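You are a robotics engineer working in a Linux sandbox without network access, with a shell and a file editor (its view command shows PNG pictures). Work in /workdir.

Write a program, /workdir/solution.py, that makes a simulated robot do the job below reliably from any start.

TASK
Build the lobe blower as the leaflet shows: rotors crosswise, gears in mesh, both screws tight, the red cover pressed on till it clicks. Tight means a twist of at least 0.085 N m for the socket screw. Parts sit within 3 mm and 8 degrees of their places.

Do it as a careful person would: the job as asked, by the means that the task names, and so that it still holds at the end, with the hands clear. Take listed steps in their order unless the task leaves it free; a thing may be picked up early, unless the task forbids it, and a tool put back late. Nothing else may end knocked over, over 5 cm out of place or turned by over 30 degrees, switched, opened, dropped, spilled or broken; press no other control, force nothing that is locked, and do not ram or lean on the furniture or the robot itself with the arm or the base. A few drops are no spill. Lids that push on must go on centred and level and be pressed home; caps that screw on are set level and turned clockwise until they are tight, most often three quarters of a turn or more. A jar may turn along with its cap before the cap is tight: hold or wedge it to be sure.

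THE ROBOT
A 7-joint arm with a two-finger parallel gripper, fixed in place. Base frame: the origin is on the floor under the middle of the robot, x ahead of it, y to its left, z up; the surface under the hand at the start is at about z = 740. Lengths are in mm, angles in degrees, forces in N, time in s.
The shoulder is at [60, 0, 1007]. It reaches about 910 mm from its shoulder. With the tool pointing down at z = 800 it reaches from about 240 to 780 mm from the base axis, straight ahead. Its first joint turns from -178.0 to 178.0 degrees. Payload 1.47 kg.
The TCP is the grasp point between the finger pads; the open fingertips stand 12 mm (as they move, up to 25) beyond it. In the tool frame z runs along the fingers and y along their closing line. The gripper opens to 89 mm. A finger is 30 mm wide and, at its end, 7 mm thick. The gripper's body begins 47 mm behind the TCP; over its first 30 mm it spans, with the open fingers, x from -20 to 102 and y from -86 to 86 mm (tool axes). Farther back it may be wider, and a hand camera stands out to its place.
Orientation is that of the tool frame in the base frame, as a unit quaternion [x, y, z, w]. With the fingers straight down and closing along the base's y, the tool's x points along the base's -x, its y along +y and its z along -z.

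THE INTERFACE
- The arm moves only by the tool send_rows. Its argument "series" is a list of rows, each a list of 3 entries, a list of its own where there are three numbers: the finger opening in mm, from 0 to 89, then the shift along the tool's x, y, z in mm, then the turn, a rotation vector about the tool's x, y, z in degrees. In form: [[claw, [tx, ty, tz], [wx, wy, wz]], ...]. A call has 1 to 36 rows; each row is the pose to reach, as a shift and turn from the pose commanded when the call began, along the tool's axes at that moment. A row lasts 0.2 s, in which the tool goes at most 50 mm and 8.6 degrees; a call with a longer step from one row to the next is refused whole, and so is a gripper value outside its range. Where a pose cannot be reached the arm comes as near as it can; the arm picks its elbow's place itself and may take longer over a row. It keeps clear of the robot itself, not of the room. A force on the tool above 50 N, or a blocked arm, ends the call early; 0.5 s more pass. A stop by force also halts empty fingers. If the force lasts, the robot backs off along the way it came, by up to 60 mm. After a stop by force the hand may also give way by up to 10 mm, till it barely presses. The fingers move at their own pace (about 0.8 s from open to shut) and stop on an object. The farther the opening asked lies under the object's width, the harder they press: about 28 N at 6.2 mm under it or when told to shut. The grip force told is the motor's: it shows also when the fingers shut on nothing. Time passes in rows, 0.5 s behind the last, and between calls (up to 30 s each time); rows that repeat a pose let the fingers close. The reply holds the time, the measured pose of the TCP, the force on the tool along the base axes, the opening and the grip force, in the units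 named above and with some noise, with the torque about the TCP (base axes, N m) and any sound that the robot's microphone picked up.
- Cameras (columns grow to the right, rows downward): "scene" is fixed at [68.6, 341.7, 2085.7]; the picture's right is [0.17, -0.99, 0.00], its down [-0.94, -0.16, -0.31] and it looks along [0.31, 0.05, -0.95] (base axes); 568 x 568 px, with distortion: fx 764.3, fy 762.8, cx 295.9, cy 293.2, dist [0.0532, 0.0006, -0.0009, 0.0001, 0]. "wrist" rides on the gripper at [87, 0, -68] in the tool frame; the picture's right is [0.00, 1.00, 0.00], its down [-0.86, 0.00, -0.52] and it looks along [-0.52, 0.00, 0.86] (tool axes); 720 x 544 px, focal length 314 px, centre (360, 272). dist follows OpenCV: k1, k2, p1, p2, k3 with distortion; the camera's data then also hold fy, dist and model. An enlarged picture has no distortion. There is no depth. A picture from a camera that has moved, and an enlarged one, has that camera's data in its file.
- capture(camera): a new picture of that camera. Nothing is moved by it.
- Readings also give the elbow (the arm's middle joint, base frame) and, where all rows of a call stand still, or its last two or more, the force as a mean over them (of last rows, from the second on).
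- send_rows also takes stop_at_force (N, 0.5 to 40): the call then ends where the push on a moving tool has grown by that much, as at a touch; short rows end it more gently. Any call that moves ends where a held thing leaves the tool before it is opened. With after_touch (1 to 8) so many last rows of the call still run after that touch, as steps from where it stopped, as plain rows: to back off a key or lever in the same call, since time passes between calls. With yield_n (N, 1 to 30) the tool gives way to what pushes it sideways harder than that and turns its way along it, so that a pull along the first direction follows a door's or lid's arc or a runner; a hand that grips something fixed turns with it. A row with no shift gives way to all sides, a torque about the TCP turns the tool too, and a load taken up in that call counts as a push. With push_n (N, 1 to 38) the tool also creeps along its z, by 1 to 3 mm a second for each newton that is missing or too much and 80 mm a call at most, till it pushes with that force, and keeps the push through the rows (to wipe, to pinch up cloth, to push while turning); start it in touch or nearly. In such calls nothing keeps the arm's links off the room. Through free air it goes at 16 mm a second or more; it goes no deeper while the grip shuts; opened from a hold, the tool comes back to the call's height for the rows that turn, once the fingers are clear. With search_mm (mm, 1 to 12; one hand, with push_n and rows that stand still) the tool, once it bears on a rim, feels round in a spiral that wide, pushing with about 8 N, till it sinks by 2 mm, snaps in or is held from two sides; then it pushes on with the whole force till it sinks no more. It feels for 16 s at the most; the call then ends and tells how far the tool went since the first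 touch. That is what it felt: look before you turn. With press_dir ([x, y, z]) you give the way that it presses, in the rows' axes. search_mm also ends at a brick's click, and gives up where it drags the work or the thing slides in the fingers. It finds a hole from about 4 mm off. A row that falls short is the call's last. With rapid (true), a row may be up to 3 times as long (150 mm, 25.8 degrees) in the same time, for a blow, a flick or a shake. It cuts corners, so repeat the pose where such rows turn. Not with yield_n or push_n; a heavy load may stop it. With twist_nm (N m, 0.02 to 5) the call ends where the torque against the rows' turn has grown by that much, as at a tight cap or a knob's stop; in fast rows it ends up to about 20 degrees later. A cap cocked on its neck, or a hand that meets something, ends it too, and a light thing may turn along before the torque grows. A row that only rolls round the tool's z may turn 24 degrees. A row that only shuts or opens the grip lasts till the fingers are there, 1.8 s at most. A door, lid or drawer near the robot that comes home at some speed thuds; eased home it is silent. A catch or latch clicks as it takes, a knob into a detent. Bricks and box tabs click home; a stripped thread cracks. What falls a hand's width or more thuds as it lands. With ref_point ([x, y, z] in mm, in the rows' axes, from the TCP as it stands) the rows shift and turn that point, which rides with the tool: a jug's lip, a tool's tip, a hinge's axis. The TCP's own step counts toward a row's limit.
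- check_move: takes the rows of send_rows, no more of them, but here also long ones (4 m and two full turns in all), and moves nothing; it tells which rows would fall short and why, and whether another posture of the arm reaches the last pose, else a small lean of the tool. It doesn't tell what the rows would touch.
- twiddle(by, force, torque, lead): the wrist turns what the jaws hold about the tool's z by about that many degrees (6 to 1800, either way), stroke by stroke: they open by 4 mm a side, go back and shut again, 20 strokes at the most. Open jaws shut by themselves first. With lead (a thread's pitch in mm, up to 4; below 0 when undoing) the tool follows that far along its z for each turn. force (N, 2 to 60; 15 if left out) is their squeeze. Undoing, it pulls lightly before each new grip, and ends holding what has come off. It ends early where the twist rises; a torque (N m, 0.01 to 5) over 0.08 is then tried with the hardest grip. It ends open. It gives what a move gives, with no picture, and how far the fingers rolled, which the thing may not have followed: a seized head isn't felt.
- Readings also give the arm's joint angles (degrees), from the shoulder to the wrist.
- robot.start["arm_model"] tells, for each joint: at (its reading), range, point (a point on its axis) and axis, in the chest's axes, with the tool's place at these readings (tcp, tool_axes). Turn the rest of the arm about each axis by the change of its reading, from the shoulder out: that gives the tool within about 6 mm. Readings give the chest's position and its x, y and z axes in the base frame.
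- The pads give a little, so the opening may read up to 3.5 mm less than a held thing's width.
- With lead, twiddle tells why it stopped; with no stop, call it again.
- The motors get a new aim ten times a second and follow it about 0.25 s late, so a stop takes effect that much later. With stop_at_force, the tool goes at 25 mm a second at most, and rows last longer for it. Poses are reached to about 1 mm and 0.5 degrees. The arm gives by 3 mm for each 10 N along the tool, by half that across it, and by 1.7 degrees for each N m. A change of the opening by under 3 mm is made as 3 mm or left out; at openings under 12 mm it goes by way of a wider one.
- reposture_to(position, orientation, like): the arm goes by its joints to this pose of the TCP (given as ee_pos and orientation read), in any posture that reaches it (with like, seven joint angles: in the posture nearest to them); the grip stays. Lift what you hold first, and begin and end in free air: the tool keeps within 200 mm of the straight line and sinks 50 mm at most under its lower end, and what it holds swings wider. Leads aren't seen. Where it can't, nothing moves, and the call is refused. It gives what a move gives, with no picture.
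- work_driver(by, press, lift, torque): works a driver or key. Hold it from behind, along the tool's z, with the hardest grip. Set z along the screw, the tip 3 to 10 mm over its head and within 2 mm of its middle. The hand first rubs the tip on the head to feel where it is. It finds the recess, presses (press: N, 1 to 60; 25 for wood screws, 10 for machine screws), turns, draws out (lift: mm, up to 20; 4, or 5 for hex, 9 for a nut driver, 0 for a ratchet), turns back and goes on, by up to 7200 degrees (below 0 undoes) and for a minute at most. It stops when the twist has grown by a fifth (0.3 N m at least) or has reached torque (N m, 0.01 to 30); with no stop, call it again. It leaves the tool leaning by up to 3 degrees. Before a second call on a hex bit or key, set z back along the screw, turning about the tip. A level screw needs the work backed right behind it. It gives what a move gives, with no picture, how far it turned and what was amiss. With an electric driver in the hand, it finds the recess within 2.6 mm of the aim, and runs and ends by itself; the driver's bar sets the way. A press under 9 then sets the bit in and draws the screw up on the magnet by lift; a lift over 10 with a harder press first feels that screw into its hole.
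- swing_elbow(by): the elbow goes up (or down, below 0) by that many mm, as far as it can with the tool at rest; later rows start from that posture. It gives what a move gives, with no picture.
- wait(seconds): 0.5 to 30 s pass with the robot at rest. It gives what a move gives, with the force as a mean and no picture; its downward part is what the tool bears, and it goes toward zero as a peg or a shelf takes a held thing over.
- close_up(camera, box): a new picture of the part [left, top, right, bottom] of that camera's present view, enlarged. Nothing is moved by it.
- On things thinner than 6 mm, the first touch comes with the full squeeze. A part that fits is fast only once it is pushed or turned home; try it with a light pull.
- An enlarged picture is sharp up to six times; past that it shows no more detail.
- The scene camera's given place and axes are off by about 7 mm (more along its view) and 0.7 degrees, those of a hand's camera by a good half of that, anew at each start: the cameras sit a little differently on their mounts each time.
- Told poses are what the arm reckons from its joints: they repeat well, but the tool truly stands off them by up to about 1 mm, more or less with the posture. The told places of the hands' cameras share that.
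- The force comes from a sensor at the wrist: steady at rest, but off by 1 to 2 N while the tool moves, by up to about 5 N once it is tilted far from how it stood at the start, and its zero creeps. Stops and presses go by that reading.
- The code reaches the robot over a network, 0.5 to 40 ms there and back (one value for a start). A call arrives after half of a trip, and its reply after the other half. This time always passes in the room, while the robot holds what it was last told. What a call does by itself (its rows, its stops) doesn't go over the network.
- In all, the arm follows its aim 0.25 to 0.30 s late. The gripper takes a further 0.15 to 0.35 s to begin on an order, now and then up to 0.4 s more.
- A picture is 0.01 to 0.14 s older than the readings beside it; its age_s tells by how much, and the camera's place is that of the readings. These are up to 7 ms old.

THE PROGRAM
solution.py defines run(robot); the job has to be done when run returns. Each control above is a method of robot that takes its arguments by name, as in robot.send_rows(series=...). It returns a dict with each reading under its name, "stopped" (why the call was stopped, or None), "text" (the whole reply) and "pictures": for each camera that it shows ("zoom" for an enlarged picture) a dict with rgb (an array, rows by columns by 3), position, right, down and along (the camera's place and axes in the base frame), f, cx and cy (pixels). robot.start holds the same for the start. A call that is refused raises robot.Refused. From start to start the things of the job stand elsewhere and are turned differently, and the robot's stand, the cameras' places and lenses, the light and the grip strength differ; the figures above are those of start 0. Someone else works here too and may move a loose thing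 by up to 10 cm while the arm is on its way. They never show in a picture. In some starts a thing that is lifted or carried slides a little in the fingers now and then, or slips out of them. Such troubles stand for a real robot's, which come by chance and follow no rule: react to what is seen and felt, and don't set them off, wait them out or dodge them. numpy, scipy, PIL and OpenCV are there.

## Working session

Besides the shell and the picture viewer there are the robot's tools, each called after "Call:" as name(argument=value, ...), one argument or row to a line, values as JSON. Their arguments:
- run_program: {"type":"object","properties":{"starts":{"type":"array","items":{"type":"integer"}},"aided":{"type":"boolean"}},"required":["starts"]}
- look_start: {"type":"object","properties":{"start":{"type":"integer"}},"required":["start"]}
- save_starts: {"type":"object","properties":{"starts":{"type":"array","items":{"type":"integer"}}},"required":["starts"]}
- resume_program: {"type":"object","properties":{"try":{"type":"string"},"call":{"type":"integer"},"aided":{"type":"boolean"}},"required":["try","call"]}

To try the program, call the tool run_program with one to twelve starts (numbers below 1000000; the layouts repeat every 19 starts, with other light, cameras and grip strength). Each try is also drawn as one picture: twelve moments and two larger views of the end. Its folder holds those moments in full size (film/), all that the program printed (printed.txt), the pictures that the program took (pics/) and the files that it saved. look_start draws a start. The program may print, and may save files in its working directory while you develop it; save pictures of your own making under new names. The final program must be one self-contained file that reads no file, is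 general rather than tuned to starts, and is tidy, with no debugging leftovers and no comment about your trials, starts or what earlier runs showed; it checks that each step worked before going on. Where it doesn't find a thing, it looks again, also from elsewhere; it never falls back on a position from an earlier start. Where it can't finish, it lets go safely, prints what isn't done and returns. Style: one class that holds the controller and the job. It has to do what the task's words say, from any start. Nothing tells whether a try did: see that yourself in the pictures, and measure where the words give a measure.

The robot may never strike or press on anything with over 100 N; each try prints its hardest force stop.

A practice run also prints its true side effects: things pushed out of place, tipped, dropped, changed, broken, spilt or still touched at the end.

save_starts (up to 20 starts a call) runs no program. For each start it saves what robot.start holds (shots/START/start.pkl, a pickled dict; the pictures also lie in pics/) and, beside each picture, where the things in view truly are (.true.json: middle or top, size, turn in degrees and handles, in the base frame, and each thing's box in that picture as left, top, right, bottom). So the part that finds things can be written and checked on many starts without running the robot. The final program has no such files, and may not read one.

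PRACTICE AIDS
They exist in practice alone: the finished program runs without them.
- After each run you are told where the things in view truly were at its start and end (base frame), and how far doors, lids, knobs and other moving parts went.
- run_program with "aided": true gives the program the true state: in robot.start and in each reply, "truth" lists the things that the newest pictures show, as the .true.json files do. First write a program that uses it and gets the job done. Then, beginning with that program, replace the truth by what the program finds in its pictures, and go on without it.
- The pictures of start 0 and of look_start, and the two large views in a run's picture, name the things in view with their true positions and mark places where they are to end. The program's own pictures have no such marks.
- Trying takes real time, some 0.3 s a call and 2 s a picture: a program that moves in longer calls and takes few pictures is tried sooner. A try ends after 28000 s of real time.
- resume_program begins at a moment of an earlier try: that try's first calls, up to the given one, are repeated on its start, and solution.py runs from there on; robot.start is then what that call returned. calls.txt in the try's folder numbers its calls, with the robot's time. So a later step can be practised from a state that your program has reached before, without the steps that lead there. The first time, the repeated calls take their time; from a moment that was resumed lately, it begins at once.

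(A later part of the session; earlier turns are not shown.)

```bash
cd /workdir; cat src/a_geom.py src/b_models.py src/c_vision.py
```

```text
"""Builds the lobe blower with the arm, its wrist camera and its force sensor.

Lengths are in mm, angles in degrees and forces in N. Poses are 4 x 4 matrices in the robot's base
frame. A part's own frame lies in the middle of its foot, with z up and x along its length.
"""
import re
from functools import lru_cache
from itertools import islice, product
from types import SimpleNamespace

import cv2
import numpy as np
from numpy.linalg import inv, norm
from scipy.ndimage import gaussian_filter1d
from scipy.optimize import least_squares
from scipy.spatial import cKDTree
from scipy.spatial.transform import Rotation

# ------------------------------------------------------------------------------------ poses

UP = np.array([0.0, 0.0, 1.0])
CRUISE = 105.0  # the hand and its load travel this high over the bench, above every loose part


def frame(shift=(0, 0, 0), turn=(0, 0, 0)):
    """The pose with this place and this rotation vector."""
    pose = np.eye(4)
    pose[:3, :3] = cv2.Rodrigues(np.radians(np.array(turn, float)))[0]
    pose[:3, 3] = shift
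    return pose


def flat(x=0.0, y=0.0, z=0.0, yaw=0.0):
    return frame((x, y, z), (0, 0, yaw))


def shifted(pose, by):
    pose = pose.copy()
    pose[:3, 3] += by
    return pose


def moved(pose, points):
    return np.asarray(points, float) @ pose[:3, :3].T + pose[:3, 3]


def turn_of(pose):
    return Rotation.from_matrix(pose[:3, :3]).as_rotvec(degrees=True)


def yaw_of(pose):
    return np.degrees(np.arctan2(pose[1, 0], pose[0, 0]))


def tilt_of(pose):
    return np.degrees(np.arccos(np.clip(pose[2, 2], -1, 1)))


def wrap(angle, period=360):
    return (angle + period / 2) % period - period / 2


def unit(vectors):
    return vectors / np.maximum(norm(vectors, axis=-1, keepdims=True), 1e-9)


def heading(angle):
    return np.array([np.cos(np.radians(angle)), np.sin(np.radians(angle)), 0.0])


def apart(first, second):
    """Distance and angle between two poses."""
    step = inv(first) @ second
    return norm(step[:3, 3]), norm(turn_of(step))


def offset_of(pose, origin):
    """Shift (mm) and turn (rad) from one pose to another, in base axes."""
    return np.r_[pose[:3, 3] - origin[:3, 3], np.radians(turn_of(pose @ inv(origin)))]


def with_offset(pose, offset):
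    turned = frame(turn=np.degrees(offset[3:])) @ pose
    turned[:3, 3] = pose[:3, 3] + offset[:3]
    return turned


def between(first, second, share):
    step = inv(first) @ second
    return first @ frame(step[:3, 3] * share, turn_of(step) * share)


# -------------------------------------------------------------------------------------- arm

SHOULDER = np.array([60.0, 0.0, 1007.0])
UPPER_ARM, FOREARM = 297.67, 351.16
FINGERS_DOWN = frame(turn=(180, 0, 0))
EYE = frame((86.5, 0, -67.9)) @ frame(turn=(0, -31.1, 0)) @ flat(yaw=90)


def posture(tool):
    """Joint angles, elbow and wrist for a tool pose with the elbow up; None if it is out of reach."""
    x, z = tool[:3, 0], tool[:3, 2]
    flange = tool[:3, 3] - 246.8 * z - SHOULDER
    forearm = unit(flange * (1, 1, 0))
    for _ in range(10):
        offset = unit(forearm - z * (forearm @ z))
        wrist = flange - 76 * offset
        span = np.clip(norm(wrist), 100, UPPER_ARM + FOREARM - 0.01)
        aim = np.degrees(np.arctan2(np.hypot(*wrist[:2]), wrist[2]))
        excess = UPPER_ARM ** 2 - FOREARM ** 2
        upper = aim - np.degrees(np.arccos((span ** 2 + excess) / (2 * UPPER_ARM * span)))
        lower = aim + np.degrees(np.arccos((span ** 2 - excess) / (2 * FOREARM * span))) + 12.75
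        swivel = np.degrees(np.arctan2(wrist[1], wrist[0]))
        out = heading(swivel)
        forearm = out * np.sin(np.radians(lower)) + UP * np.cos(np.radians(lower))
    side = np.array([-out[1], out[0], 0])
    joints = np.array([
        swivel, upper - 10.16, 0, lower - upper + 10.16,
        np.degrees(np.arctan2(z @ side, z @ np.cross(side, forearm))),
        np.degrees(np.arccos(np.clip(forearm @ z, -1, 1))),
        np.degrees(np.arctan2(-offset @ tool[:3, 1], offset @ x))])
    if (not 150 < norm(wrist) < UPPER_ARM + FOREARM - 6 or abs(swivel) > 108 or joints[3] > 177
            or abs(joints[4]) > 110 or not 14 < joints[5] < 150 or abs(joints[6]) > 158
            or offset @ unit(forearm - z * (forearm @ z)) < 0.9999):
        return None
    elbow = UPPER_ARM * (out * np.sin(np.radians(upper)) + UP * np.cos(np.radians(upper)))
    return SimpleNamespace(joints=joints, elbow=SHOULDER + elbow, wrist=SHOULDER + wrist)


def compliance(tool):
    """How far the TCP shifts (mm) and turns (rad) for each N and N mm on it, in base axes."""
    give = np.diag([0, 0, 0.13, 0, 0, 0])
    for pivot, softness in ((SHOULDER, 1.95e-6), (moved(tool, (0, 0, -246.8)), 4.2e-6)):
        lever = np.r_[np.cross(np.eye(3), tool[:3, 3] - pivot).T, np.eye(3)]
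        give = give + softness * lever @ lever.T
    return give


def polar(tool):
    """A tool pose as azimuth, radius, height, spin and two angles of lean, seen from the shoulder."""
    x, y = tool[:2, 3] - SHOULDER[:2]
    azimuth = np.degrees(np.arctan2(y, x))
    local = flat(yaw=-azimuth) @ tool @ FINGERS_DOWN
    lean = unit(np.cross(UP, local[:3, 2])) * tilt_of(local)
    spin = yaw_of(frame(turn=-lean) @ local)
    return np.array([azimuth, np.hypot(x, y), tool[2, 3], spin, lean[0], lean[1]])


def from_polar(azimuth, radius, height, spin, lean_x=0.0, lean_y=0.0):
    return (flat(*SHOULDER[:2], 0, azimuth) @ frame((radius, 0, height), (lean_x, lean_y, 0))
            @ flat(yaw=spin) @ FINGERS_DOWN)


# ----------------------------------------------------------------------------------- solids


def block(half_x, half_y, radius, low, high, x=0.0, y=0.0):
    """An upright prism whose outline is a rectangle with round corners."""
    return (x, y, half_x, half_y, radius, low, high)


def disc(radius, low, high, x=0.0, y=0.0):
    return block(radius, radius, radius, low, high, x, y)


def gap(points, solids):
    """Distance of each point from the nearest solid, negative inside."""
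    x, y, half_x, half_y, radius, low, high = np.asarray(solids, float).T
    along = abs(points[..., :1] - x) - half_x + radius
    across = abs(points[..., 1:2] - y) - half_y + radius
    side = (np.hypot(np.maximum(along, 0), np.maximum(across, 0))
            + np.minimum(np.maximum(along, across), 0) - radius)
    end = np.maximum(low - points[..., 2:], points[..., 2:] - high)
    outside = np.hypot(np.maximum(side, 0), np.maximum(end, 0))
    return (outside + np.minimum(np.maximum(side, end), 0)).min(-1)


def outline(solid, step=4.0, arc=9):
    """Points and outward normals round a prism, counter-clockwise."""
    x, y, half_x, half_y, radius = solid[:5]
    points, normals = [], []
    for quarter, (a, b) in enumerate([(half_x, half_y), (half_y, half_x)] * 2):
        count = int(2 * (b - radius) / step)
        run = ((np.arange(count) + 0.5) / max(count, 1) * 2 - 1) * (b - radius)
        angles = np.r_[np.zeros(count), (np.arange(arc) + 0.5) / arc * np.pi / 2]
        normal = np.c_[np.cos(angles), np.sin(angles), 0 * angles]
        inner = np.c_[np.full(count + arc, a - radius), np.r_[run, np.full(arc, b - radius)], 0 * angles]
        points.append(moved(flat(x, y, 0, 90 * quarter), inner + radius * normal))
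        normals.append(moved(flat(yaw=90 * quarter), normal))
    return np.vstack(points), np.vstack(normals)


def skin(solids, step=5.0):
    """Points on the sides and tops of some solids."""
    points = []
    for solid in solids:
        x, y, half_x, half_y, radius, low, high = solid
        rim = outline(solid, step, 2 + int(radius / step))[0]
        points += [rim + z * UP for z in np.linspace(low, high, 2 + int((high - low) / step / 1.5))]
        top = np.array(list(product(x + np.arange(step - half_x, half_x, step * 1.5),
                                    y + np.arange(step - half_y, half_y, step * 1.5), [high])))
        if len(top):
            points.append(top[gap(top, [solid]) < 0.01])
    return np.vstack(points)


def fingertip(opening):
    """How far the fingertips stand beyond the TCP."""
    return np.sqrt(55 ** 2 - (opening / 2 - 9) ** 2) - 29.9


@lru_cache(maxsize=None)
def hand(opening):
    """The fingers, and with some room to spare their links, the body and the camera, in tool axes."""
    tip, half = fingertip(opening), opening / 2
    reach = np.interp(opening, [8, 22, 58, 89], [53, 59, 72, 82]) + 6
    height = np.interp(opening, [8, 22, 58, 89], [-38, -42, -53, -66]) + 8
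    solids = []
    for side in (-1, 1):
        for half_x, inner, outer, low, high in (
                (15.5, half, half + 7, tip - 39, tip),
                (7.5, half + 7, half + 14, tip - 45, tip - 8),
                (16, half, half + 21, -70, tip - 37),
                (16, half, (half + 21 + reach) / 2, -80, (tip - 37 + height) / 2),
                (16, half, reach, -95, height)):
            solids.append(block(half_x, (outer - inner) / 2, 0.5, low, high, 0, side * (inner + outer) / 2))
    return np.array(solids + [
        block(28, 53, 5, -100, -43), block(41, 54, 10, -155, -95), block(17, 30, 3, -123, -77, -46),
        block(22, 19, 3, -103, -61, 88), block(38, 19, 3, -132, -90, 55), disc(52, -290, -150)])


def corners(solids):
    x, y, half_x, half_y, _, low, high = np.asarray(solids, float).T
    return np.stack([np.c_[x + a * half_x, y + b * half_y, z]
                     for a, b, z in product((-1, 1), (-1, 1), (low, high))], 1)


def underside(tool, opening):
    """The height of the hand's lowest point."""
    return moved(tool, corners(hand(round(opening))))[..., 2].min()


def way_up(tool):
    """The way on which open fingers leave a part without brushing it, scaled to rise by one."""
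    way = UP - tool[:3, 1] * tool[2, 1]
    return way / max(way[2], 0.2)


# ------------------------------------------------------------------------------------ parts

# Weights on the logarithms of red, green and blue that rise by about one from outside an edge to
# inside it. ANY takes an edge of any colour.
RED, BLUE, TEAL = (1.6, -1.6, 0), (-1.3, 0, 1.3), (-3, 3, 0)
BRASS, GREY, DARK, ANY = (0.5, 3, -3.5), (-4, 0, 4), (-0.6, -0.6, -0.6), (0, 0, 0)
ORANGE, NOT_RED, NOT_TEAL = (1.2, 0, -1.2), (-1.6, 1.6, 0), (3, -3, 0)

PITCH = 16.0
DOWEL_HOLES = ((-53, 15), (53, -15))
SCREW_HOLES = ((-53, -15), (53, 15))
AXES = ((-PITCH, 0), (PITCH, 0))


def wall(solid, colour, chamfer=0.5, shape=None, pose=np.eye(4)):
    """An outer wall, which shows an edge wherever it stands against what lies behind it."""
    points, normals = shape or outline(solid)
    return SimpleNamespace(points=points, normals=normals, low=solid[5], high=solid[6], chamfer=chamfer,
                           colour=colour, pose=pose)


def mark(solid, colour, shape=None):
    """An edge on the top of a solid that shows from everywhere above it."""
    points, normals = shape or outline(solid, arc=4 if solid[4] < 6 else 9)
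    return SimpleNamespace(points=points + solid[6] * UP, normals=normals, colour=colour, pose=np.eye(4))


def underneath(marks):
    """The same marks on a part's foot."""
    return [SimpleNamespace(points=line.points * (1, -1, 0), normals=line.normals * (1, -1, 0), colour=line.colour,
                            pose=frame((0, 0, 0.4), (180, 0, 0))) for line in marks]


def holes(places, radius, height, colour=DARK):
    return [mark(disc(radius, 0, height, x, y), colour) for x, y in places]


def normals_of(points):
    return unit(np.cross(np.roll(points, -1, 0) - np.roll(points, 1, 0), UP))


def lobes():
    """The rotor's outline: cycloids on the pitch circle, less half a millimetre."""
    roll = (np.arange(64) + 0.5) * np.pi / 32 - np.pi / 4
    outer = 20 * np.exp(1j * roll) + 4 * np.exp(5j * roll)
    inner = 12 * np.exp(1j * roll) - 4 * np.exp(-3j * roll)
    curve = np.where(np.cos(2 * roll) > 0, outer, inner)
    points = np.c_[curve.real, curve.imag, 0 * roll]
    return points - 0.5 * normals_of(points), normals_of(points)


def octagon():
    """The outline of the key's handle."""
    half = np.array([(9, -2.8, 0), (9, 2.8, 0), (5, 7, 0), (-5, 7, 0)])
    starts = np.vstack([half, -half])
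    sides = np.roll(starts, -1, 0) - starts
    points = starts[:, None] + np.array([0.02, 0.35, 0.65, 0.98])[:, None] * sides[:, None]
    return points.reshape(-1, 3), np.repeat(unit(np.cross(sides, UP)), 4, 0)


def teeth():
    """Two points on each flank of the gear's 18 teeth."""
    points, normals = [], []
    for tooth, side, (x, y, slope) in product(range(18), (-1, 1), ((15.3, 1.2, 12), (16.5, 0.8, 28))):
        points.append(moved(flat(yaw=20 * tooth), (x, side * y, 0)))
        normals.append(heading(20 * tooth + side * (90 - slope)))
    return np.array(points), np.array(normals)


def model(solids, walls, marks=(), period=0):
    """A kind of thing; period is the turn after which it looks the same, 0 for a round one."""
    solids = np.array(solids, float)
    box = corners(solids).reshape(-1, 3)
    size = norm(np.ptp(box, axis=0))
    points = skin(solids, np.clip(size / 50, 3, 10))
    return SimpleNamespace(solids=solids, walls=walls, marks=list(marks), period=period, size=size,
                           height=box[:, 2].max(), points=points, middle=np.median(points[:, 2]) * UP)


def rack(half_x, half_y, height):
    body, flange = block(half_x, half_y, 0.5, 0, height), block(half_x + 10, half_y, 0.5, 0, 6)
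    return model([body, flange], [wall(body, GREY, 0), wall(flange, GREY, 0)], period=180)


def models():
    slab, pad = block(80, 50, 10, 0, 25), block(64.7, 28.7, 9, 0, 25)
    casing, plate, boss = block(65, 29, 9, 0, 37), block(65, 29, 9, 0, 10), block(35.5, 19.5, 19.5, 10, 18)
    bearing, dowel, cover = disc(11, 0, 15), disc(4, 0, 72), block(39, 23, 23, 0, 38)
    shank, head, hub = disc(3, 0, 55), disc(5, 55, 61), disc(10, 9, 17)
    lobe, shaft, flats = disc(11.5, 11.5, 47.5, 12), disc(5, 47.5, 72), block(4.9, 3.5, 1.8, 74, 91)
    rotor = [lobe, disc(11.5, 11.5, 47.5, -12), block(12, 7.5, 0.5, 11.5, 47.5), disc(5, 0, 91)]
    bit, sleeve = disc(2.7, 0, 82), disc(5.1, 82, 97)
    card = block(215, 162, 1, -2, 0)
    seal = holes([(0, 0)], 9.15, 14.8, RED) + holes([(0, 0)], 7.15, 14.8, NOT_RED)
    casing_holes = holes(DOWEL_HOLES + SCREW_HOLES, 4.3, 36.5)
    plate_holes = holes(DOWEL_HOLES, 4.3, 9.5) + holes(SCREW_HOLES, 3.4, 9.5)
    bore = block(5.3, 3.75, 2, 0, 16.6)
    gear_face = [mark(disc(17.4, 0, 9), BRASS, teeth()), mark(bore, DARK, outline(bore, 0.8, 1))]
    return {
        "base": model(
            [slab, block(8, 71, 1, 4, 21)], [wall(slab, TEAL, 0.7)],
            [mark(pad, NOT_TEAL)] + holes(AXES, 11.22, 24.45) + holes(DOWEL_HOLES, 4.2, 24.45)
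            + holes(SCREW_HOLES, 3.2, 24.45), 180),
        "bearing": model([bearing], [wall(bearing, ANY, 0.8)], seal + underneath(seal)),
        "dowel": model([dowel], [wall(dowel, ANY, 1.2)], holes([(0, 0)], 2.8, 72, ANY)),
        "casing": model([casing], [wall(casing, BLUE, 0.7)], casing_holes + underneath(casing_holes), 180),
        "rotor": model(rotor, [wall(lobe, DARK, 0.5, lobes()), wall(shaft, ANY, 0), wall(flats, ANY, 1)], period=180),
        "head plate": model(
            [plate, boss], [wall(plate, GREY, 0.7)], plate_holes + underneath(plate_holes + holes(AXES, 5.6, 0)), 180),
        "screw": model([shank, head], [wall(shank, DARK, 0.5), wall(head, DARK, 0.5)]),
        "gear": model(
            [disc(17.4, 0, 9), hub], [], gear_face + underneath(gear_face) + [mark(disc(9.8, 0, 16.8), ANY)], 180),
        "cover": model([cover], [wall(cover, RED, 0.7)], underneath([mark(block(36.5, 20.5, 20.5, 0, 0), DARK)]), 180),
        "dowel hole": model([disc(4.5, -1, 0)], [], holes([(0, 0)], 4.5, 0)),
        "screw hole": model([disc(3.3, -1, 0)], [], holes([(0, 0)], 3.3, 0)),
        "dowel rack": rack(110, 28, 17),
        "screw rack": rack(75, 20, 32),
        "key": model(
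            [bit, sleeve, block(35, 6.5, 4, 100, 111), block(32, 3.5, 1, 96.5, 114.5)],
            [wall(bit, DARK, 0.4), wall(sleeve, ORANGE, 0.7),
             wall(disc(7, -36, 36), ORANGE, 4.2, octagon(), frame((0, 0, 105.5), (0, 90, 0)))], period=180),
        "leaflet": model([card], [wall(card, GREY, 0)], period=180),
        "fallen bearing": model([bearing], [wall(bearing, GREY, 0.8)], seal + underneath(seal)),
        "fallen dowel": model([dowel], [wall(dowel, GREY, 1.2, outline(dowel, arc=4))]),
        "fallen gear": model([disc(16, 0, 9), hub], [wall(disc(16, 0, 9), BRASS), wall(hub, BRASS)]),
        "fallen rotor": model(
            rotor, [wall(lobe, DARK, 0.5, lobes())]
            + [wall(part, ANY, 0.8, outline(part, arc=2)) for part in (disc(5, 0, 11.5), shaft, flats)], period=180),
        "fallen screw": model([shank, head], [wall(part, DARK, 0.5, outline(part, arc=4)) for part in (shank, head)]),
    }


MODELS = models()


# ----------------------------------------------------------------------------------- vision

LENS = SimpleNamespace(focal=313.5, centre=np.array([360.0, 272.0]), size=np.array([720.0, 544.0]))
TAN = np.array([0.14, -0.24, 5.2])


def hues(log):
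    """The logarithms of red to green, of blue to green, and of green."""
    return np.stack([log[..., 0] - log[..., 1], log[..., 2] - log[..., 1], log[..., 1]], -1)


def make_view(picture, tool, hidden=()):
    """A wrist picture with the tool's pose; hidden lists the posed solids that may stand in the way."""
    log = np.log(picture["rgb"].astype(np.float32) + 20)
    colours = hues(log[::4, ::4]).reshape(-1, 3)
    tan = colours[((colours > (0.02, -0.55, 4.3)) & (colours < (0.35, -0.1, 9))).all(1)]
    return SimpleNamespace(log=log, focal=picture["f"], centre=np.array([picture["cx"], picture["cy"]]) - 0.5,
                           tool=tool, hidden=list(hidden), bench=np.median(tan, axis=0) if len(tan) > 1200 else TAN)


def project(view, camera, points):
    """Pixels of points for a camera at this pose in the points' own frame."""
    local = (points - camera[:3, 3]) @ camera[:3, :3]
    return local[..., :2] / np.maximum(local[..., 2:], 1e-3) * view.focal + view.centre


def sample(image, pixels):
    """The picture's values at a 2-d array of pixels; NaN outside it."""
    pixels = np.clip(pixels, -9, 9999).astype(np.float32)
    return cv2.remap(image, pixels, None, cv2.INTER_LINEAR, borderMode=cv2.BORDER_CONSTANT,
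                     borderValue=(np.nan,) * 4)


def wall_edges(side, eye):
    """Points, tangents and outward directions of a wall's silhouette as seen from eye."""
    points, normals, cut = side.points, side.normals, side.chamfer
    profile = [(cut, side.low), (0, side.low + cut), (0, side.high - cut), (cut, side.high)]
    faces = [(0, -1), (1, -1), (1, 0), (1, 1), (0, 1)]
    found = []
    for (inset, z), below, above in zip(profile, faces, faces[1:]):
        rim = points - inset * normals + z * UP
        first, second = (normals * out + UP * up for out, up in (below, above))
        keep = (((eye - rim) * first).sum(1) > 0) != (((eye - rim) * second).sum(1) > 0)
        found.append((rim[keep], np.cross(UP, normals[keep]), (first + second)[keep]))
    facing = ((eye - points) * normals).sum(1)
    heights = np.linspace(side.low + cut + 1, side.high - cut - 1, 2 + int((side.high - side.low) / 3))
    for index in np.nonzero(facing * np.roll(facing, 1) < 0)[0]:
        share = facing[index] / (facing[index] - facing[index - 1])
        point = points[index] + share * (points[index - 1] - points[index])
        normal = normals[index] + share * (normals[index - 1] - normals[index])
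        found.append((point + heights[:, None] * UP, np.tile(UP, (len(heights), 1)),
                      np.tile(normal, (len(heights), 1))))
    return [np.vstack(column) for column in zip(*found)]


def in_sight(points, eye, hidden, margin):
    """Which points have a free line to the eye past the posed solids."""
    free = np.ones(len(points), bool)
    ray = eye - points
    length = norm(ray, axis=1)[:, None]
    for pose, solids in hidden:
        box = moved(pose, corners(solids).reshape(-1, 3))
        middle, radius = box.mean(0), norm(box - box.mean(0), axis=1).max()
        closest = ((middle - points) * ray).sum(1)[:, None] / length
        near = free & (norm(points + ray * closest / length - middle, axis=1) < radius + margin)
        if near.any():
            steps = np.linspace(np.maximum(closest[near, 0] - radius, 2),
                                np.clip(closest[near, 0] + radius, 0, length[near, 0] - 25), 40).T
            line = points[near, None] + (ray / length)[near, None] * steps[..., None]
            free[near] = gap(moved(inv(pose), line), solids).min(1) > margin
    return free


def edges_of(kind, pose, camera, hidden=()):
    """The edges of a thing that a camera can see: points, outward normals and colours, in its own frame."""
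    shape, eye = MODELS[kind], moved(inv(pose), camera[:3, 3])
    found = [(*wall_edges(side, moved(inv(side.pose), eye)), side) for side in shape.walls]
    found += [(line.points, np.cross(UP, line.normals), line.normals, line)
              for line in shape.marks if moved(inv(line.pose), eye)[2] > line.points[0, 2] + 0.25 * norm(eye)]
    if not found:
        return SimpleNamespace(points=np.zeros((0, 3)), normals=np.zeros((0, 3)), colours=np.zeros((0, 3)))
    points = np.vstack([moved(part[3].pose, part[0]) for part in found])
    tangents, outward = (np.vstack([part[k] @ part[3].pose[:3, :3].T for part in found]) for k in (1, 2))
    colours = np.vstack([np.tile(part[3].colour, (len(part[0]), 1)) for part in found])
    normals = unit(np.cross(tangents, eye - points))
    normals *= np.sign((normals * outward).sum(1))[:, None]
    keep = in_sight(points + 0.7 * normals, eye, [(np.eye(4), shape.solids)], -0.9)
    keep[keep] = in_sight(moved(pose, points[keep]), camera[:3, 3], hidden, 0.6)
    return SimpleNamespace(points=points[keep], normals=normals[keep], colours=colours[keep])


def contrast(step, colours):
    """How well steps in log colour, from outside to inside, suit the edges' colours."""
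    return np.where(colours.any(-1), (step * colours).sum(-1), 2.5 * norm(step, axis=-1))


def match(view, eye, kind, pose, shifts, depth):
    """How well a thing's edges suit the picture (1 at best) and what share of them it shows, at some shifts."""
    camera = view.tool @ eye
    edges = edges_of(kind, pose, camera, view.hidden)
    if len(edges.points) < 8:
        return np.zeros(len(shifts)), np.zeros(len(shifts))
    every = slice(None, None, 1 + len(edges.points) // 120)
    inside, outside = (
        sample(view.log, project(view, camera, moved(pose, (edges.points + way * edges.normals)[every])
                                 + shifts[:, None])) for way in (-depth, depth))
    score = np.clip(contrast(inside - outside, edges.colours[every]), -0.5, 1)
    return np.nan_to_num(score).mean(1), np.isfinite(score).mean(1)


def trace(view, eye, kind, pose, reach):
    """Finds each edge of a thing in the picture, up to reach mm from where the pose puts it."""
    camera = view.tool @ eye
    edges = edges_of(kind, pose, camera, view.hidden)
    if len(edges.points) < 8:
        return None
    local = inv(pose) @ camera
    start = project(view, local, edges.points)
    across = np.cross(edges.normals, unit(local[:3, 3] - edges.points))
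    along = unit(project(view, local, edges.points + 0.05 * across) - start)
    normal = np.c_[along[:, 1], -along[:, 0]]
    scale = ((project(view, local, edges.points + 0.05 * edges.normals) - start) * normal).sum(1) / 0.05
    normal, scale = normal * np.sign(scale)[:, None], np.maximum(abs(scale), 1e-3)
    span = np.ceil(min(reach * np.median(scale), 60)) + 4
    steps = np.arange(-span, span + 0.1, 0.5)
    line = start[:, None] + steps[:, None] * normal[:, None]
    profile = sum(sample(view.log, line + side * along[:, None]) for side in (-1, 0, 1)) / 3
    slope = contrast(-9 * gaussian_filter1d(profile, 2.4, axis=1, order=1, mode="nearest"), edges.colours[:, None])
    seen = np.isfinite(slope).all(1)
    if seen.sum() < 8:
        return None
    slope = np.nan_to_num(slope)
    peak = (slope[:, 1:-1] >= slope[:, :-2]) & (slope[:, 1:-1] >= slope[:, 2:])
    merit = peak * np.sqrt(np.maximum(slope[:, 1:-1], 0)) * np.exp(-(steps[1:-1] / span) ** 2)
    best, rows = merit.argmax(1) + 1, np.arange(len(start))
    before, top, after = (slope[rows, best + k] for k in (-1, 0, 1))
    offset = steps[best] + 0.25 * (before - after) / np.minimum(before - 2 * top + after, -1e-6)
    weight = np.clip(top * 2.5, 0, 1) * (merit.max(1) > 0)
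    return SimpleNamespace(view=view, points=edges.points[seen], pixels=(start + offset[:, None] * normal)[seen],
                           normals=(normal / scale[:, None])[seen], weights=weight[seen])


def misses(traced, eye, pose):
    """How far, in mm, the traced edges lie from where a pose puts them."""
    pixels = project(traced.view, inv(pose) @ traced.view.tool @ eye, traced.points)
    return ((pixels - traced.pixels) * traced.normals).sum(1)


def soften(residuals, scale):
    """Residuals whose squares sum to a loss that gives little weight to those beyond scale."""
    return np.sign(residuals) * np.sqrt(np.log1p((residuals / scale) ** 2))


def fit(views, eye, kind, pose, spread, reaches=(3, 1.5, 0.7), pivot=np.eye(4)):
    """Fits a thing's pose to its edges, and tells the share of them that agree.

    spread tells how far it may well lie from the given pose, as shifts and turns in the frame pivot of
    the thing."""
    spread, change, traces = np.array(spread, float), np.zeros(6), []

    def posed(change):
        return pose @ pivot @ frame(*(change * spread).reshape(2, 3)) @ inv(pivot)

    for reach in reaches:
        traces = [t for t in (trace(view, eye, kind, posed(change), reach) for view in views) if t]
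        if not traces:
            return pose, 0.0
        change = least_squares(lambda c: np.concatenate(
            [c] + [t.weights * soften(misses(t, eye, posed(c)), 0.3 * reach) for t in traces]), change,
            max_nfev=12).x
    return posed(change), agreeing(traces, eye, posed(change)).mean()


def agreeing(traces, eye, pose):
    """Which of the traced edges show where a pose puts them."""
    return np.concatenate([(abs(misses(t, eye, pose)) < 0.4) & (t.weights > 0.4) for t in traces if t] or [[False]])


def fit_eye(views, eye, pose):
    """Fits the camera's mount and the base's pose together to views of the base from several sides."""
    spread, change = np.array([5, 5, 5, 0.5, 0.5, 0.5, 20, 20, 5, 0.1, 0.1, 5]), np.zeros(12)
    poses = [fit([view], eye, "base", pose, (8, 8, 4, 0.5, 0.5, 3), (8, 5, 3, 1.5, 0.7))[0] for view in views]
    traces = [t for t in (trace(view, eye, "base", own, 0.7) for view, own in zip(views, poses)) if t]

    def posed(change):
        mount, place = (change * spread).reshape(2, 2, 3)
        return eye @ frame(*mount), pose @ frame(*place)

    for scale in (5, 1, 0.4):
        change = least_squares(lambda c: np.concatenate(
            [c] + [t.weights * soften(misses(t, *posed(c)), scale) for t in traces]), change, max_nfev=20).x
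    errors = np.concatenate([abs(misses(t, *posed(change))) for t in traces] or [[np.inf]])
    return (*posed(change), np.median(errors))
```

```bash
cd /workdir; cat src/d_search.py
```

```text
# ----------------------------------------------------------------------------------- search

# The height at which a standing thing shows its colour best, and that colour against the bench's:
# the logarithms of red to green, of blue to green, and of green.
LOOKS = {
    "bench": (0, (0, 0, 0)),
    "leaflet": (1, (-0.1, 0.2, 0.05)),
    "base": (24, (-0.42, 0.2, 0)),
    "dowel rack": (16, (-0.12, 0.19, 0.3)),
    "screw rack": (31, (-0.12, 0.19, 0.3)),
    "key": (112, (0.3, -0.25, -0.05)),
    "casing": (36, (-0.51, 0.62, -0.2)),
    "cover": (37, (0.92, 0.13, -0.7)),
    "head plate": (9, (-0.12, 0.23, 0.15)),
    "rotor": (45, (-0.12, 0.26, -0.7)),
    "gear": (8, (0.08, -0.3, -0.35)),
    "bearing": (14, (0.08, 0.19, -0.2)),
    "dowel": (60, (-0.1, 0.2, -0.1)),
    "screw": (50, (-0.12, 0.26, -1.0)),
    "fallen bearing": (11, (-0.1, 0.2, -0.1)),
    "fallen screw": (4, (-0.09, 0.2, -1.45)),
}
STANDS = {"leaflet": frame((0, 0, 134), (55, 0, 0)), "key": flat(z=5), "dowel": flat(z=5), "screw": flat(z=5)}
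# The tilts, each with a roll about its own axis, near which a part that fell comes to rest.
RESTS = {
    "bearing": ((0, 0), (90, 0)),
    "dowel": ((0, 0), (90, 0), (68, 0)),
    "casing": ((0, 0), (90, 0)),
    "rotor": ((0, 0), (90, 0), (90, 45), (90, 90), (90, 135)),
    "head plate": ((0, 0), (180, 0)),
    "screw": ((0, 0), (88, 0), (65, 0), (115, 0), (180, 0)),
    "gear": ((0, 0), (90, 0), (135, 0), (180, 0)),
    "cover": ((0, 0), (90, 0), (180, 0)),
    "key": ((0, 0), (88, 0), (70, 0), (120, 0), (180, 0)),
}
REVERSIBLE = ("bearing", "dowel", "casing")
BENCH = ((-100, 1000), (-800, 1000))


def likeness(views, eye, kind, points):
    """How much the pictures agree, from 0 to 1, that a grid of points has the colour of a kind."""
    colour, total, weights = np.array(LOOKS[kind][1]), 0.0, 1e-13
    width = np.array([1, 1, 0]) * (0.07 + 0.3 * norm(colour[:2])) + (0, 0, 0.55)
    for view in views:
        camera = view.tool @ eye
        seen = hues(sample(view.log, project(view, camera, points))) - view.bench
        tint = np.exp(-(((seen - colour) / width) ** 2).sum(-1))
        weight = np.isfinite(tint) / ((points - camera[:3, 3]) ** 2).sum(-1) ** 2
        total, weights = total + np.nan_to_num(tint) * weight, weights + weight
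    return total / weights


def stencil(kind, rest, height, step):
    """Points that should show a thing's colour and points round them that shouldn't, as it rests on the bench."""
    if kind == "leaflet":
        card = moved(rest, list(product(np.arange(-255, 256, 10), np.arange(-155, 50, 40), [0]))).round(3)
        inside = abs(card[:, 0]) < 215
        return card[inside], np.vstack([card[~inside], card[card[:, 2] < 9] - (0, 18, 0)])
    ticks = np.arange(-MODELS[kind].size - 12, MODELS[kind].size + 12, step / 2)
    plane = np.stack(np.meshgrid(ticks, ticks, [height]), -1)[:, :, 0]
    inside = gap(moved(inv(rest), plane), MODELS[kind].solids) < 0
    away = cv2.distanceTransform((~inside).astype(np.uint8), cv2.DIST_L2, 3) * step / 2
    return plane[inside], plane[(away > step) & (away < 3 * step + 3)]


def patches(views, eye, kind, rest, height, table, area):
    """Poses within an area, likeliest first, at which a patch has a kind's colour and shape.

    rest is how the thing lies on the bench, and height how far over the bench it is looked for."""
    shape = MODELS[kind]
    step = 8 if kind == "leaflet" else np.clip(shape.size / 40, 2, 5)
    grid = np.stack(np.meshgrid(*(np.arange(*span, step) for span in area), [table], indexing="ij"), -1)[:, :, 0]
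    inside, ring = stencil(kind, rest, height, step)
    points = np.vstack([inside, ring])
    weights = np.r_[np.full(len(inside), 1 / len(inside)), np.full(len(ring), -1 / len(ring))]
    layers = {z: likeness(views, eye, kind, grid + z * UP).astype(np.float32) for z in np.unique(points[:, 2])}
    half = int(norm(points[:, :2], axis=1).max() / step) + 1
    yaws = np.arange(0, max(shape.period, 1) if tilt_of(rest) < 1 else 360, np.clip(900 / shape.size, 3, 15))
    scores = np.zeros((len(yaws), *grid.shape[:2]), np.float32)
    for (score, yaw), (z, layer) in product(zip(scores, yaws), layers.items()):
        kernel, level = np.zeros((2 * half + 1, 2 * half + 1)), points[:, 2] == z
        cells = (moved(flat(yaw=yaw), points[level])[:, :2] / step).round().astype(int) + half
        np.add.at(kernel, tuple(cells.T), weights[level])
        score += cv2.filter2D(layer, -1, kernel, borderType=cv2.BORDER_REPLICATE)
    best = scores.max(0)
    peaks = np.argwhere((best == cv2.dilate(best, np.ones((9, 9)))) & (best > 0.05))
    return sorted(((best[i, j], flat(*grid[i, j], yaws[scores[:, i, j].argmax()]) @ rest) for i, j in peaks),
                  key=lambda patch: -patch[0])


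def resting(kind, turn):
    """The pose in which a thing that is turned like this lies with its middle over the origin."""
    pose = turn @ frame(-MODELS[kind].middle)
    return shifted(pose, -moved(pose, MODELS[kind].points)[:, 2].min() * UP)


def rests(kind):
    return [resting(kind, frame(turn=(tilt, 0, 0)) @ flat(yaw=roll)) for tilt, roll in RESTS[kind]]


def middle_of(kind, pose):
    return moved(pose, MODELS[kind].middle)


def righted(kind, pose, up=UP):
    """The same pose, told with the top towards up if both ends of the part are alike."""
    flip = kind in REVERSIBLE and pose[:3, 2] @ up < 0
    return pose @ frame(MODELS[kind].height * UP, (180, 0, 0)) if flip else pose


def guise(kind):
    """The model by which a fallen part is searched for."""
    return f"fallen {kind}" if f"fallen {kind}" in MODELS else kind


def align(views, eye, kind, pose, reach, turns=(0,), step=None, axis=UP, rises=(0,)):
    """The pose nearby, shifted and turned about an axis, at which the edges suit the pictures best, and how well."""
    step = step or reach / 5
    ticks = np.arange(-reach, reach + step / 2, step)
    shifts, pivot = np.array(list(product(ticks, ticks, rises))), frame(middle_of(kind, pose))
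    weights = np.array([norm((view.tool @ eye)[:3, 3] - pose[:3, 3]) ** -4 for view in views])
    best = (-1.0, pose)
    for turn in turns:
        turned = pivot @ frame(turn=turn * axis) @ inv(pivot) @ pose
        total, seen = np.tensordot(weights, [match(view, eye, kind, turned, shifts, max(0.7 * step, 0.4))
                                             for view in views], 1)
        scores = total / np.maximum(seen, 0.6 * weights.max())
        best = max(best, (scores.max(), shifted(turned, shifts[scores.argmax()])), key=lambda found: found[0])
    return best


def unhidden(views):
    """The same pictures with only the fingers taken to be in the way, which is quicker."""
    return [SimpleNamespace(**{**vars(view), "hidden": view.hidden[:1]}) for view in views]


def home_in(views, eye, kind, pose, shares):
    """Like align, but for a thing that may lie higher or lean; the search narrows by these shares of its full width."""
    reach = np.clip(MODELS[kind].size / 7, 9, 18)
    for share, axis in product(shares, range(3 if MODELS[guise(kind)].period else 2)):
        score, pose = align(views, eye, guise(kind), pose, reach * share, np.arange(-2, 3) * 10 * share, reach * share / 3,
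                            pose[:3, axis], np.arange(-3, 4) * reach * share / 3)
    return score, pose


def on_bench(views, eye, kind, pose, table):
    """Whether the bench shows round the foot of a thing."""
    rim = moved(pose, MODELS[kind].points)
    rim = (rim[rim[:, 2] < rim[:, 2].min() + 3] * (1, 1, 0) + table * UP)[::4]
    around = np.array([rim + 45 * heading(angle) for angle in range(0, 360, 45)])
    return likeness(views, eye, "bench", around).max(0).mean() > 0.3


def strays(views, eye, kind, table, area, others):
    """Where a part that fell or was moved may be within an area, however it lies, best first."""
    views, found = unhidden(views), []
    alike = [other for other in others if other.kind == kind]
    loose = [other for other in others if other.kind in RESTS and other.seat is None or other.kind == "leaflet"]
    fixed = [other for other in others if other.kind not in RESTS]
    for rest, rise in product(rests(kind), (0, 24)):
        standing = tilt_of(rest) < 1
        shape = kind if standing or guise(kind) not in LOOKS else guise(kind)
        height = LOOKS[kind][0] if standing else middle_of(kind, rest)[2]
        free = ((likely, pose) for likely, pose in patches(views, eye, shape, rest, height, table + rise, area)[:40]
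                if not any(overlap(kind, pose, other) for other in alike)
                and (on_bench(views, eye, kind, pose, table) or any(overlap(kind, pose, other) for other in fixed)))
        for likely, pose in islice(free, 4):
            level = align(views, eye, guise(kind), pose, 6, (-10, -5, 0, 5, 10), 1.5)
            leaning = home_in(views, eye, kind, pose, (1, 0.5))
            score, pose = leaning if leaning[0] > level[0] + 0.1 else level
            if middle_of(kind, pose)[2] > table - 3 and not any(overlap(kind, pose, other) for other in alike):
                doubt = sum(any(overlap(kind, pose, other) for other in group) for group in (loose, loose, fixed))
                found.append(SimpleNamespace(kind=kind, pose=pose, merit=score * likely ** 0.25 * 0.65 ** doubt))
    return sorted(found, key=lambda stray: -stray.merit)


def make_out(views, eye, kind, guesses, floors):
    """Ways in which a part may lie near some guesses, best first: flat on one of the floors, or anyhow.

    Each comes with the share of its edges that agree with the pictures and the weight of that evidence."""
    quick, shape = unhidden(views), MODELS[kind]
    place, starts, found = middle_of(kind, guesses[0]), list(guesses), []
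    for rest, floor in product(rests(kind), floors):
        lying = 1 < tilt_of(rest) < 179
        yaws = range(0, 360 if lying else MODELS[guise(kind)].period or 1, 15 if shape.size < 70 else 8)
        pose = align(quick, eye, guise(kind), flat(*place[:2], floor) @ rest, np.clip(shape.size / 4, 12, 24), yaws, 2)[1]
        centre = frame(moved(pose, shape.height / 2 * UP))
        starts += [pose, centre @ flat(yaw=180) @ inv(centre) @ pose] if lying and kind == "screw" else [pose]
    starts = [align(quick, eye, guise(kind), pose, 3, np.arange(-8, 9, 2), 0.75)[1] for pose in starts]
    for pose, level in product(starts, (True, False)):
        if not level:
            pose = home_in(quick, eye, kind, pose, (0.6, 0.35, 0.2))[1]
        if kind == "gear":
            pose = align(quick, eye, kind, pose, 1, range(0, 180, 4), 0.5, pose[:3, 2])[1]
        for name in {kind} if kind == "gear" else {kind, guise(kind)}:
            fitted = fit(views, eye, name, pose, (2, 2, 0.3, 0.3, 0.3, 3) if level else (3, 3, 3, 4, 4, 4), (2.5, 1.2, 0.7),
                         inv(pose) @ frame(middle_of(kind, pose)))[0]
            agree = agreeing([trace(view, eye, name, fitted, 0.7) for view in views], eye, fitted)
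            clear = moved(fitted, shape.points)[:, 2].min() - np.array(list(floors))
            if clear.max() > -3:
                bonus = 0.05 * (level and abs(clear).min() < 1)
                found.append(SimpleNamespace(pose=righted(kind, shifted(fitted, max(-clear.max(), 0) * UP)), agree=agree.mean(),
                                             evidence=(agree.mean() - 0.4 + bonus) * len(agree) ** 0.5))
    return sorted(found, key=lambda way: -way.evidence)


def overlap(kind, pose, other):
    """Whether a thing at a pose would stand where another does, as seen from above."""
    first, second = moved(pose, MODELS[kind].points), moved(other.pose, MODELS[other.kind].points)
    hulls = [cv2.convexHull(points[:, :2].astype(np.float32)) for points in (first, second)]
    return cv2.intersectConvexConvex(*hulls)[0] > 0.4 * min(map(cv2.contourArea, hulls))


def candidates(views, eye, kind, table, area, others, count):
    """Standing things of a kind that the pictures show within an area and clear of the others, best first."""
    shape, found = MODELS[kind], []
    for likely, pose in patches(views, eye, kind, STANDS.get(kind, np.eye(4)), LOOKS[kind][0], table, area):
        if len(found) >= count:
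            break
        if any(overlap(kind, pose, other) for other in others + found) or not on_bench(views, eye, kind, pose, table):
            continue
        reach, turn = np.clip(shape.size / 15, 7, 35), np.clip(600 / shape.size, 2, 7) * (shape.period > 0)
        for share in (1, 0.35):
            score, pose = align(views, eye, kind, pose, reach * share, np.unique(np.arange(-2, 3) * turn * share))
        found.append(SimpleNamespace(kind=kind, pose=pose, merit=score * np.sqrt(likely)))
    return sorted(found, key=lambda thing: -thing.merit)


def pins(views, eye, kind, rack):
    """Dowels or screws that stand along the middle of a rack, best first."""
    length, found = MODELS[rack.kind].solids[0, 2], []
    tries = [align(views, eye, kind, rack.pose @ flat(x) @ STANDS[kind], 6) for x in np.arange(10 - length, length, 10)]
    for score, pose in sorted(tries, key=lambda attempt: -attempt[0]):
        if all(apart(pose, other.pose)[0] > 15 for other in found):
            found.append(SimpleNamespace(kind=kind, pose=pose, merit=score / 2))
    return found


def out_side(views, eye, pose):
    """1 if the base's OUT label, which has more ink than IN, lies on its +y side, else -1."""
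    label = np.stack(np.meshgrid(np.arange(-9.5, 9.6, 0.25), np.arange(37, 45, 0.25), [25]), -1)[:, :, 0]
    votes = []
    for view in views:
        ink = [sample(view.log, project(view, inv(pose) @ view.tool @ eye, label * (1, side, 1)))[..., 1]
               for side in (1, -1)]
        shares = [(patch < np.percentile(patch, 85) - 0.35).mean() for patch in ink]
        votes.append(shares[0] - shares[1] if np.isfinite(ink).all() else 0)
    return 1 if np.sign(votes).sum() >= 0 else -1


# ------------------------------------------------------------------------------------- plan

STOCK = {"leaflet": 1, "base": 1, "dowel rack": 1, "screw rack": 1, "key": 1, "dowel": 2, "screw": 2, "casing": 1,
         "cover": 1, "head plate": 1, "rotor": 2, "gear": 2, "bearing": 4}
RACKS = {"dowel": "dowel rack", "screw": "screw rack", "key": "screw rack"}
HOLES = {"dowel": "dowel hole", "screw": "screw hole", "key": "screw hole"}
ANY_TURN, BOTH_WAYS = range(0, 360, 15), (0, 180)
LEANS = (0, 7, 14, 21, 28, 35, 42, 50)


def grasps(turns, width, low, fit_lean, places=(0,), leans=LEANS, corner=8, back_lean=50):
    """Ways to hold a part where it is this wide, with the fingertips' lower corner this far above its foot.

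    Those that lean by more than fit_lean, or by more than back_lean with the camera on top, only serve to
    bring the part nearer."""
    found = []
    for x, turn, lean in product(places, turns, sorted({side * lean for lean in leans for side in (-1, 1)})):
        slope, aside = np.radians(lean), np.clip(lean / 2, -corner, corner)
        tips = flat(x, 0, low + 15 * abs(np.sin(slope)), turn) @ frame((-aside * np.cos(slope), 0, 0), (0, lean, 0))
        found.append(SimpleNamespace(
            name=(width, x, turn, lean), grip=inv(tips @ FINGERS_DOWN @ flat(z=-fingertip(width))), width=width,
            pinch=(fingertip(width) - 6) * UP, cost=abs(lean) / 2.5, fits=-back_lean <= lean and abs(lean) <= fit_lean, tilt=0))
    return found


GRASPS = {
    "bearing": grasps(ANY_TURN, 22, 7, 7, leans=LEANS[:2]) + grasps(ANY_TURN, 22, 3, -1),
    "dowel": grasps(ANY_TURN, 8, 42, 50),
    "casing": (grasps(BOTH_WAYS, 58, 12, 21) + grasps(BOTH_WAYS, 58, 6, -1, (-25, 25), LEANS[2:])
               + grasps((90, 270), 30, 23, -1, (-50, 50), (42, 50), 15)),
    "rotor": grasps(ANY_TURN, 10, 58, 35),
    "head plate": (grasps(BOTH_WAYS, 58, 2, 7) + grasps(BOTH_WAYS, 58, 2, -1, (-20, 20), LEANS[1:])
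                   + grasps((90, 270), 71, 11, -1, corner=13)),
    "screw": grasps(ANY_TURN, 10, 52, 50),
    "gear": grasps(ANY_TURN, 20, 10, 7, corner=11),
    "cover": grasps(BOTH_WAYS, 46, 18, 21) + grasps((90, 270), 78, 14, -1),
    "key": grasps(BOTH_WAYS, 14, 96, 50, back_lean=7),
}

# Where the fingers can close on a part that fell: its width there, which of its axes they close along
# (None: straight across a round part), and the x, y and z of the places.
JAWS = {
    "bearing": [(22, None, [0], [0], [3.5, 7.5, 11.5]), (15, 2, [0], [0], [7.5])],
    "dowel": [(8, None, [0], [0], [4, 16, 28, 44, 56, 68]), (72, 2, [0], [0], [36])],
    "casing": [(58, 1, [-45, 0, 45], [0], [9, 28]), (37, 2, [-45, 0, 45], [-24, 24], [18.5])],
    "rotor": [(10, None, [0], [0], [5, 60, 70]), (47, 0, [0], [0], [18, 30, 42]), (23, 1, [-12, 12], [0], [20, 42])],
    "head plate": [(58, 1, [-50, -25, 0, 25, 50], [0], [5]), (10, 2, [-56, 56], [-20, 0, 20], [5])],
    "screw": [(10, None, [0], [0], [58]), (6, None, [0], [0], [5, 16, 27, 38, 46]), (61, 2, [0], [0], [30.5])],
    "gear": [(20, None, [0], [0], [13]), (34, None, [0], [0], [4.5]), (17, 2, [0], [0], [8.5])],
    "cover": [(46, 1, [-10, 10], [0], [8, 30]), (78, 0, [0], [0], [8, 19, 30]), (38, 2, [-10, 10], [-19, 19], [19])],
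    "key": [(72, 0, [0], [0], [105.5]), (14, 1, [-25, 0, 25], [0], [105.5]), (5.5, None, [0], [0], [25, 50, 72])],
}
# The tilts from which a part that is let go comes to stand.
TIPPING = {"bearing": (0, 15, 30), "casing": (0, 20, 42), "head plate": (0, 20, 40, 60), "gear": (0, 20, 40, 55),
           "cover": (0, 15, 30)}


def landing(kind, grip, tilt):
    """How a held part meets the bench when it is tilted so that the hand leans less; its top then points along -x."""
    turn = frame(turn=tilt * unit(np.cross(UP, grip[2, :3])))
    return resting(kind, flat(yaw=180 - np.degrees(np.arctan2(turn[1, 2], turn[0, 2]))) @ turn)


def comes_free(kind, pose, grip, opening):
    """Whether fingers that are this far open can leave a part upwards, and come down on it."""
    tool = pose @ inv(grip)
    return all(gap(moved(inv(shifted(tool, rise * way_up(tool))) @ pose, MODELS[kind].points), hand(round(opening))).min() > 0
               for rise in (0, 9, 20, 35))


def lands(kind, grip, width, tilt):
    """Whether a part that is so held can be put down at this tilt."""
    pose = landing(kind, grip, tilt)
    tool = pose @ inv(grip)
    return tool[2, 2] < -0.25 and underside(tool, width) > 0.6 and comes_free(kind, pose, grip, width + 6)


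def rescues(kind, pose, table):
    """Ways to hold a part that lies or leans, each with the tilt at which it can then be put down."""
    found = []
    for (width, axis, *places), roll in product(JAWS[kind], (0, 25, -25)):
        across = moved(frame(turn=roll * pose[:3, 2]), unit(np.cross(pose[:3, 2], UP))) if axis is None else pose[:3, axis]
        if abs(across[2]) > 0.55 or not across.any() or roll and axis is not None:
            continue
        across = unit(across * (1, 1, abs(across[2]) > 0.06))
        down = unit(across * across[2] - UP)
        for place, side, lean, aside in product(product(*places), (1, -1), range(-60, 61, 10), (0, 7, -7, 13, -13)):
            tips = frame(moved(pose, place))
            tips[:3, :3] = np.c_[side * np.cross(across, down), side * across, down]
            touching = tips @ frame(turn=(0, lean, 0)) @ flat(-aside, 0, -fingertip(width))
            spare = (min(underside(touching, opening) for opening in (width, width + 8)) - table - 0.8) / -touching[2, 2]
            for depth in {min(spare, 8), min(spare, 2.5)}:
                margin, tool = min(depth, 15 - abs(aside)), touching @ flat(z=depth)
                grip = inv(tool) @ pose
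                if margin < 1.5 or not posture(tool) or not comes_free(kind, pose, grip, width + 3):
                    continue
                held = righted(kind, grip, -UP)
                cost = 12 / margin + abs(lean) / 20 + abs(roll) / 8 + norm(place - MODELS[kind].middle) / 20
                for tilts in (TIPPING.get(kind, (0,)), (90,)):
                    for tilt in islice((tilt for tilt in tilts if lands(kind, held, width, tilt)), 1):
                        found.append(SimpleNamespace(
                            name=(width, place, lean), grip=grip, width=width, pinch=moved(grip, place), fits=False, tilt=tilt,
                            cost=cost + abs(180 - tilt_of(held) - tilt) / 12 + tilt / 6))
    return found


def step(kind, place, foot, gates, turn=0, let_go=None, feel=6, push=7, tips=None, twist=0, entry=0):
    """Where a part goes on the base, with the heights of its foot.

    gates: heights at which it has to find a hole or a pin; let_go: where the fingers leave it; feel and
    push: the forces that it may take at a gate and at the end; tips: the opening with which the
    fingertips press it home; twist: the turn that is tried when it sticks; entry: how far along the base it
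    is held off its place at the first gate, where that gives it more room."""
    return SimpleNamespace(kind=kind, seat=flat(*place, foot, turn), drop=flat(*place, let_go or foot, turn),
                           gates=gates, feel=feel, push=push, tips=tips, twist=twist, entry=entry, part=None)


def plan():
    """The leaflet's steps: those before the screws, the screws, and those after them."""
    crosswise = list(zip(AXES, (0, 90)))
    return (
        [step("bearing", axis, 10, (27,), let_go=21.5, feel=13, push=15, tips=0) for axis in AXES]
        + [step("dowel", hole, 10, (26.8,), feel=8, push=22, tips=0) for hole in DOWEL_HOLES]
        + [step("casing", (0, 0), 25, (82,), push=9, twist=1)]
        + [step("rotor", axis, 13, (51, 25), turn, feel=4, twist=3, entry=1.5) for axis, turn in crosswise]
        + [step("head plate", (0, 0), 62, (104, 85, 81), push=9, twist=1)],
        [step("screw", hole, 17, (72,), let_go=22.5) for hole in SCREW_HOLES],
        [step("bearing", axis, 72, (104, 86), let_go=77, push=12, tips=13) for axis in AXES]
        + [step("gear", axis, 87, (104, 96), turn, twist=6) for axis, turn in crosswise]
        + [step("cover", (0, 0), 72, (104, 81), push=15, tips=0, twist=2)])


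def nudges(twist, wide):
    """Shifts and turns to try, the smallest first, when a part doesn't find its way in."""
    turns = [flat(yaw=share * twist) for share in (1, -1, 2, -2)] if twist else []
    near = [flat(*1.1 * heading(angle)) for angle in (0, 180, 60, 240, 120, 300)]
    far = [flat(*2.2 * heading(angle)) for angle in range(0, 360, 36)] if wide else []
    return [np.eye(4)] + turns[:2] + near + turns[2:] + far


TIGHT = 150.0  # N mm; the screws need 85
KEY_SWEEP = 76.0
```

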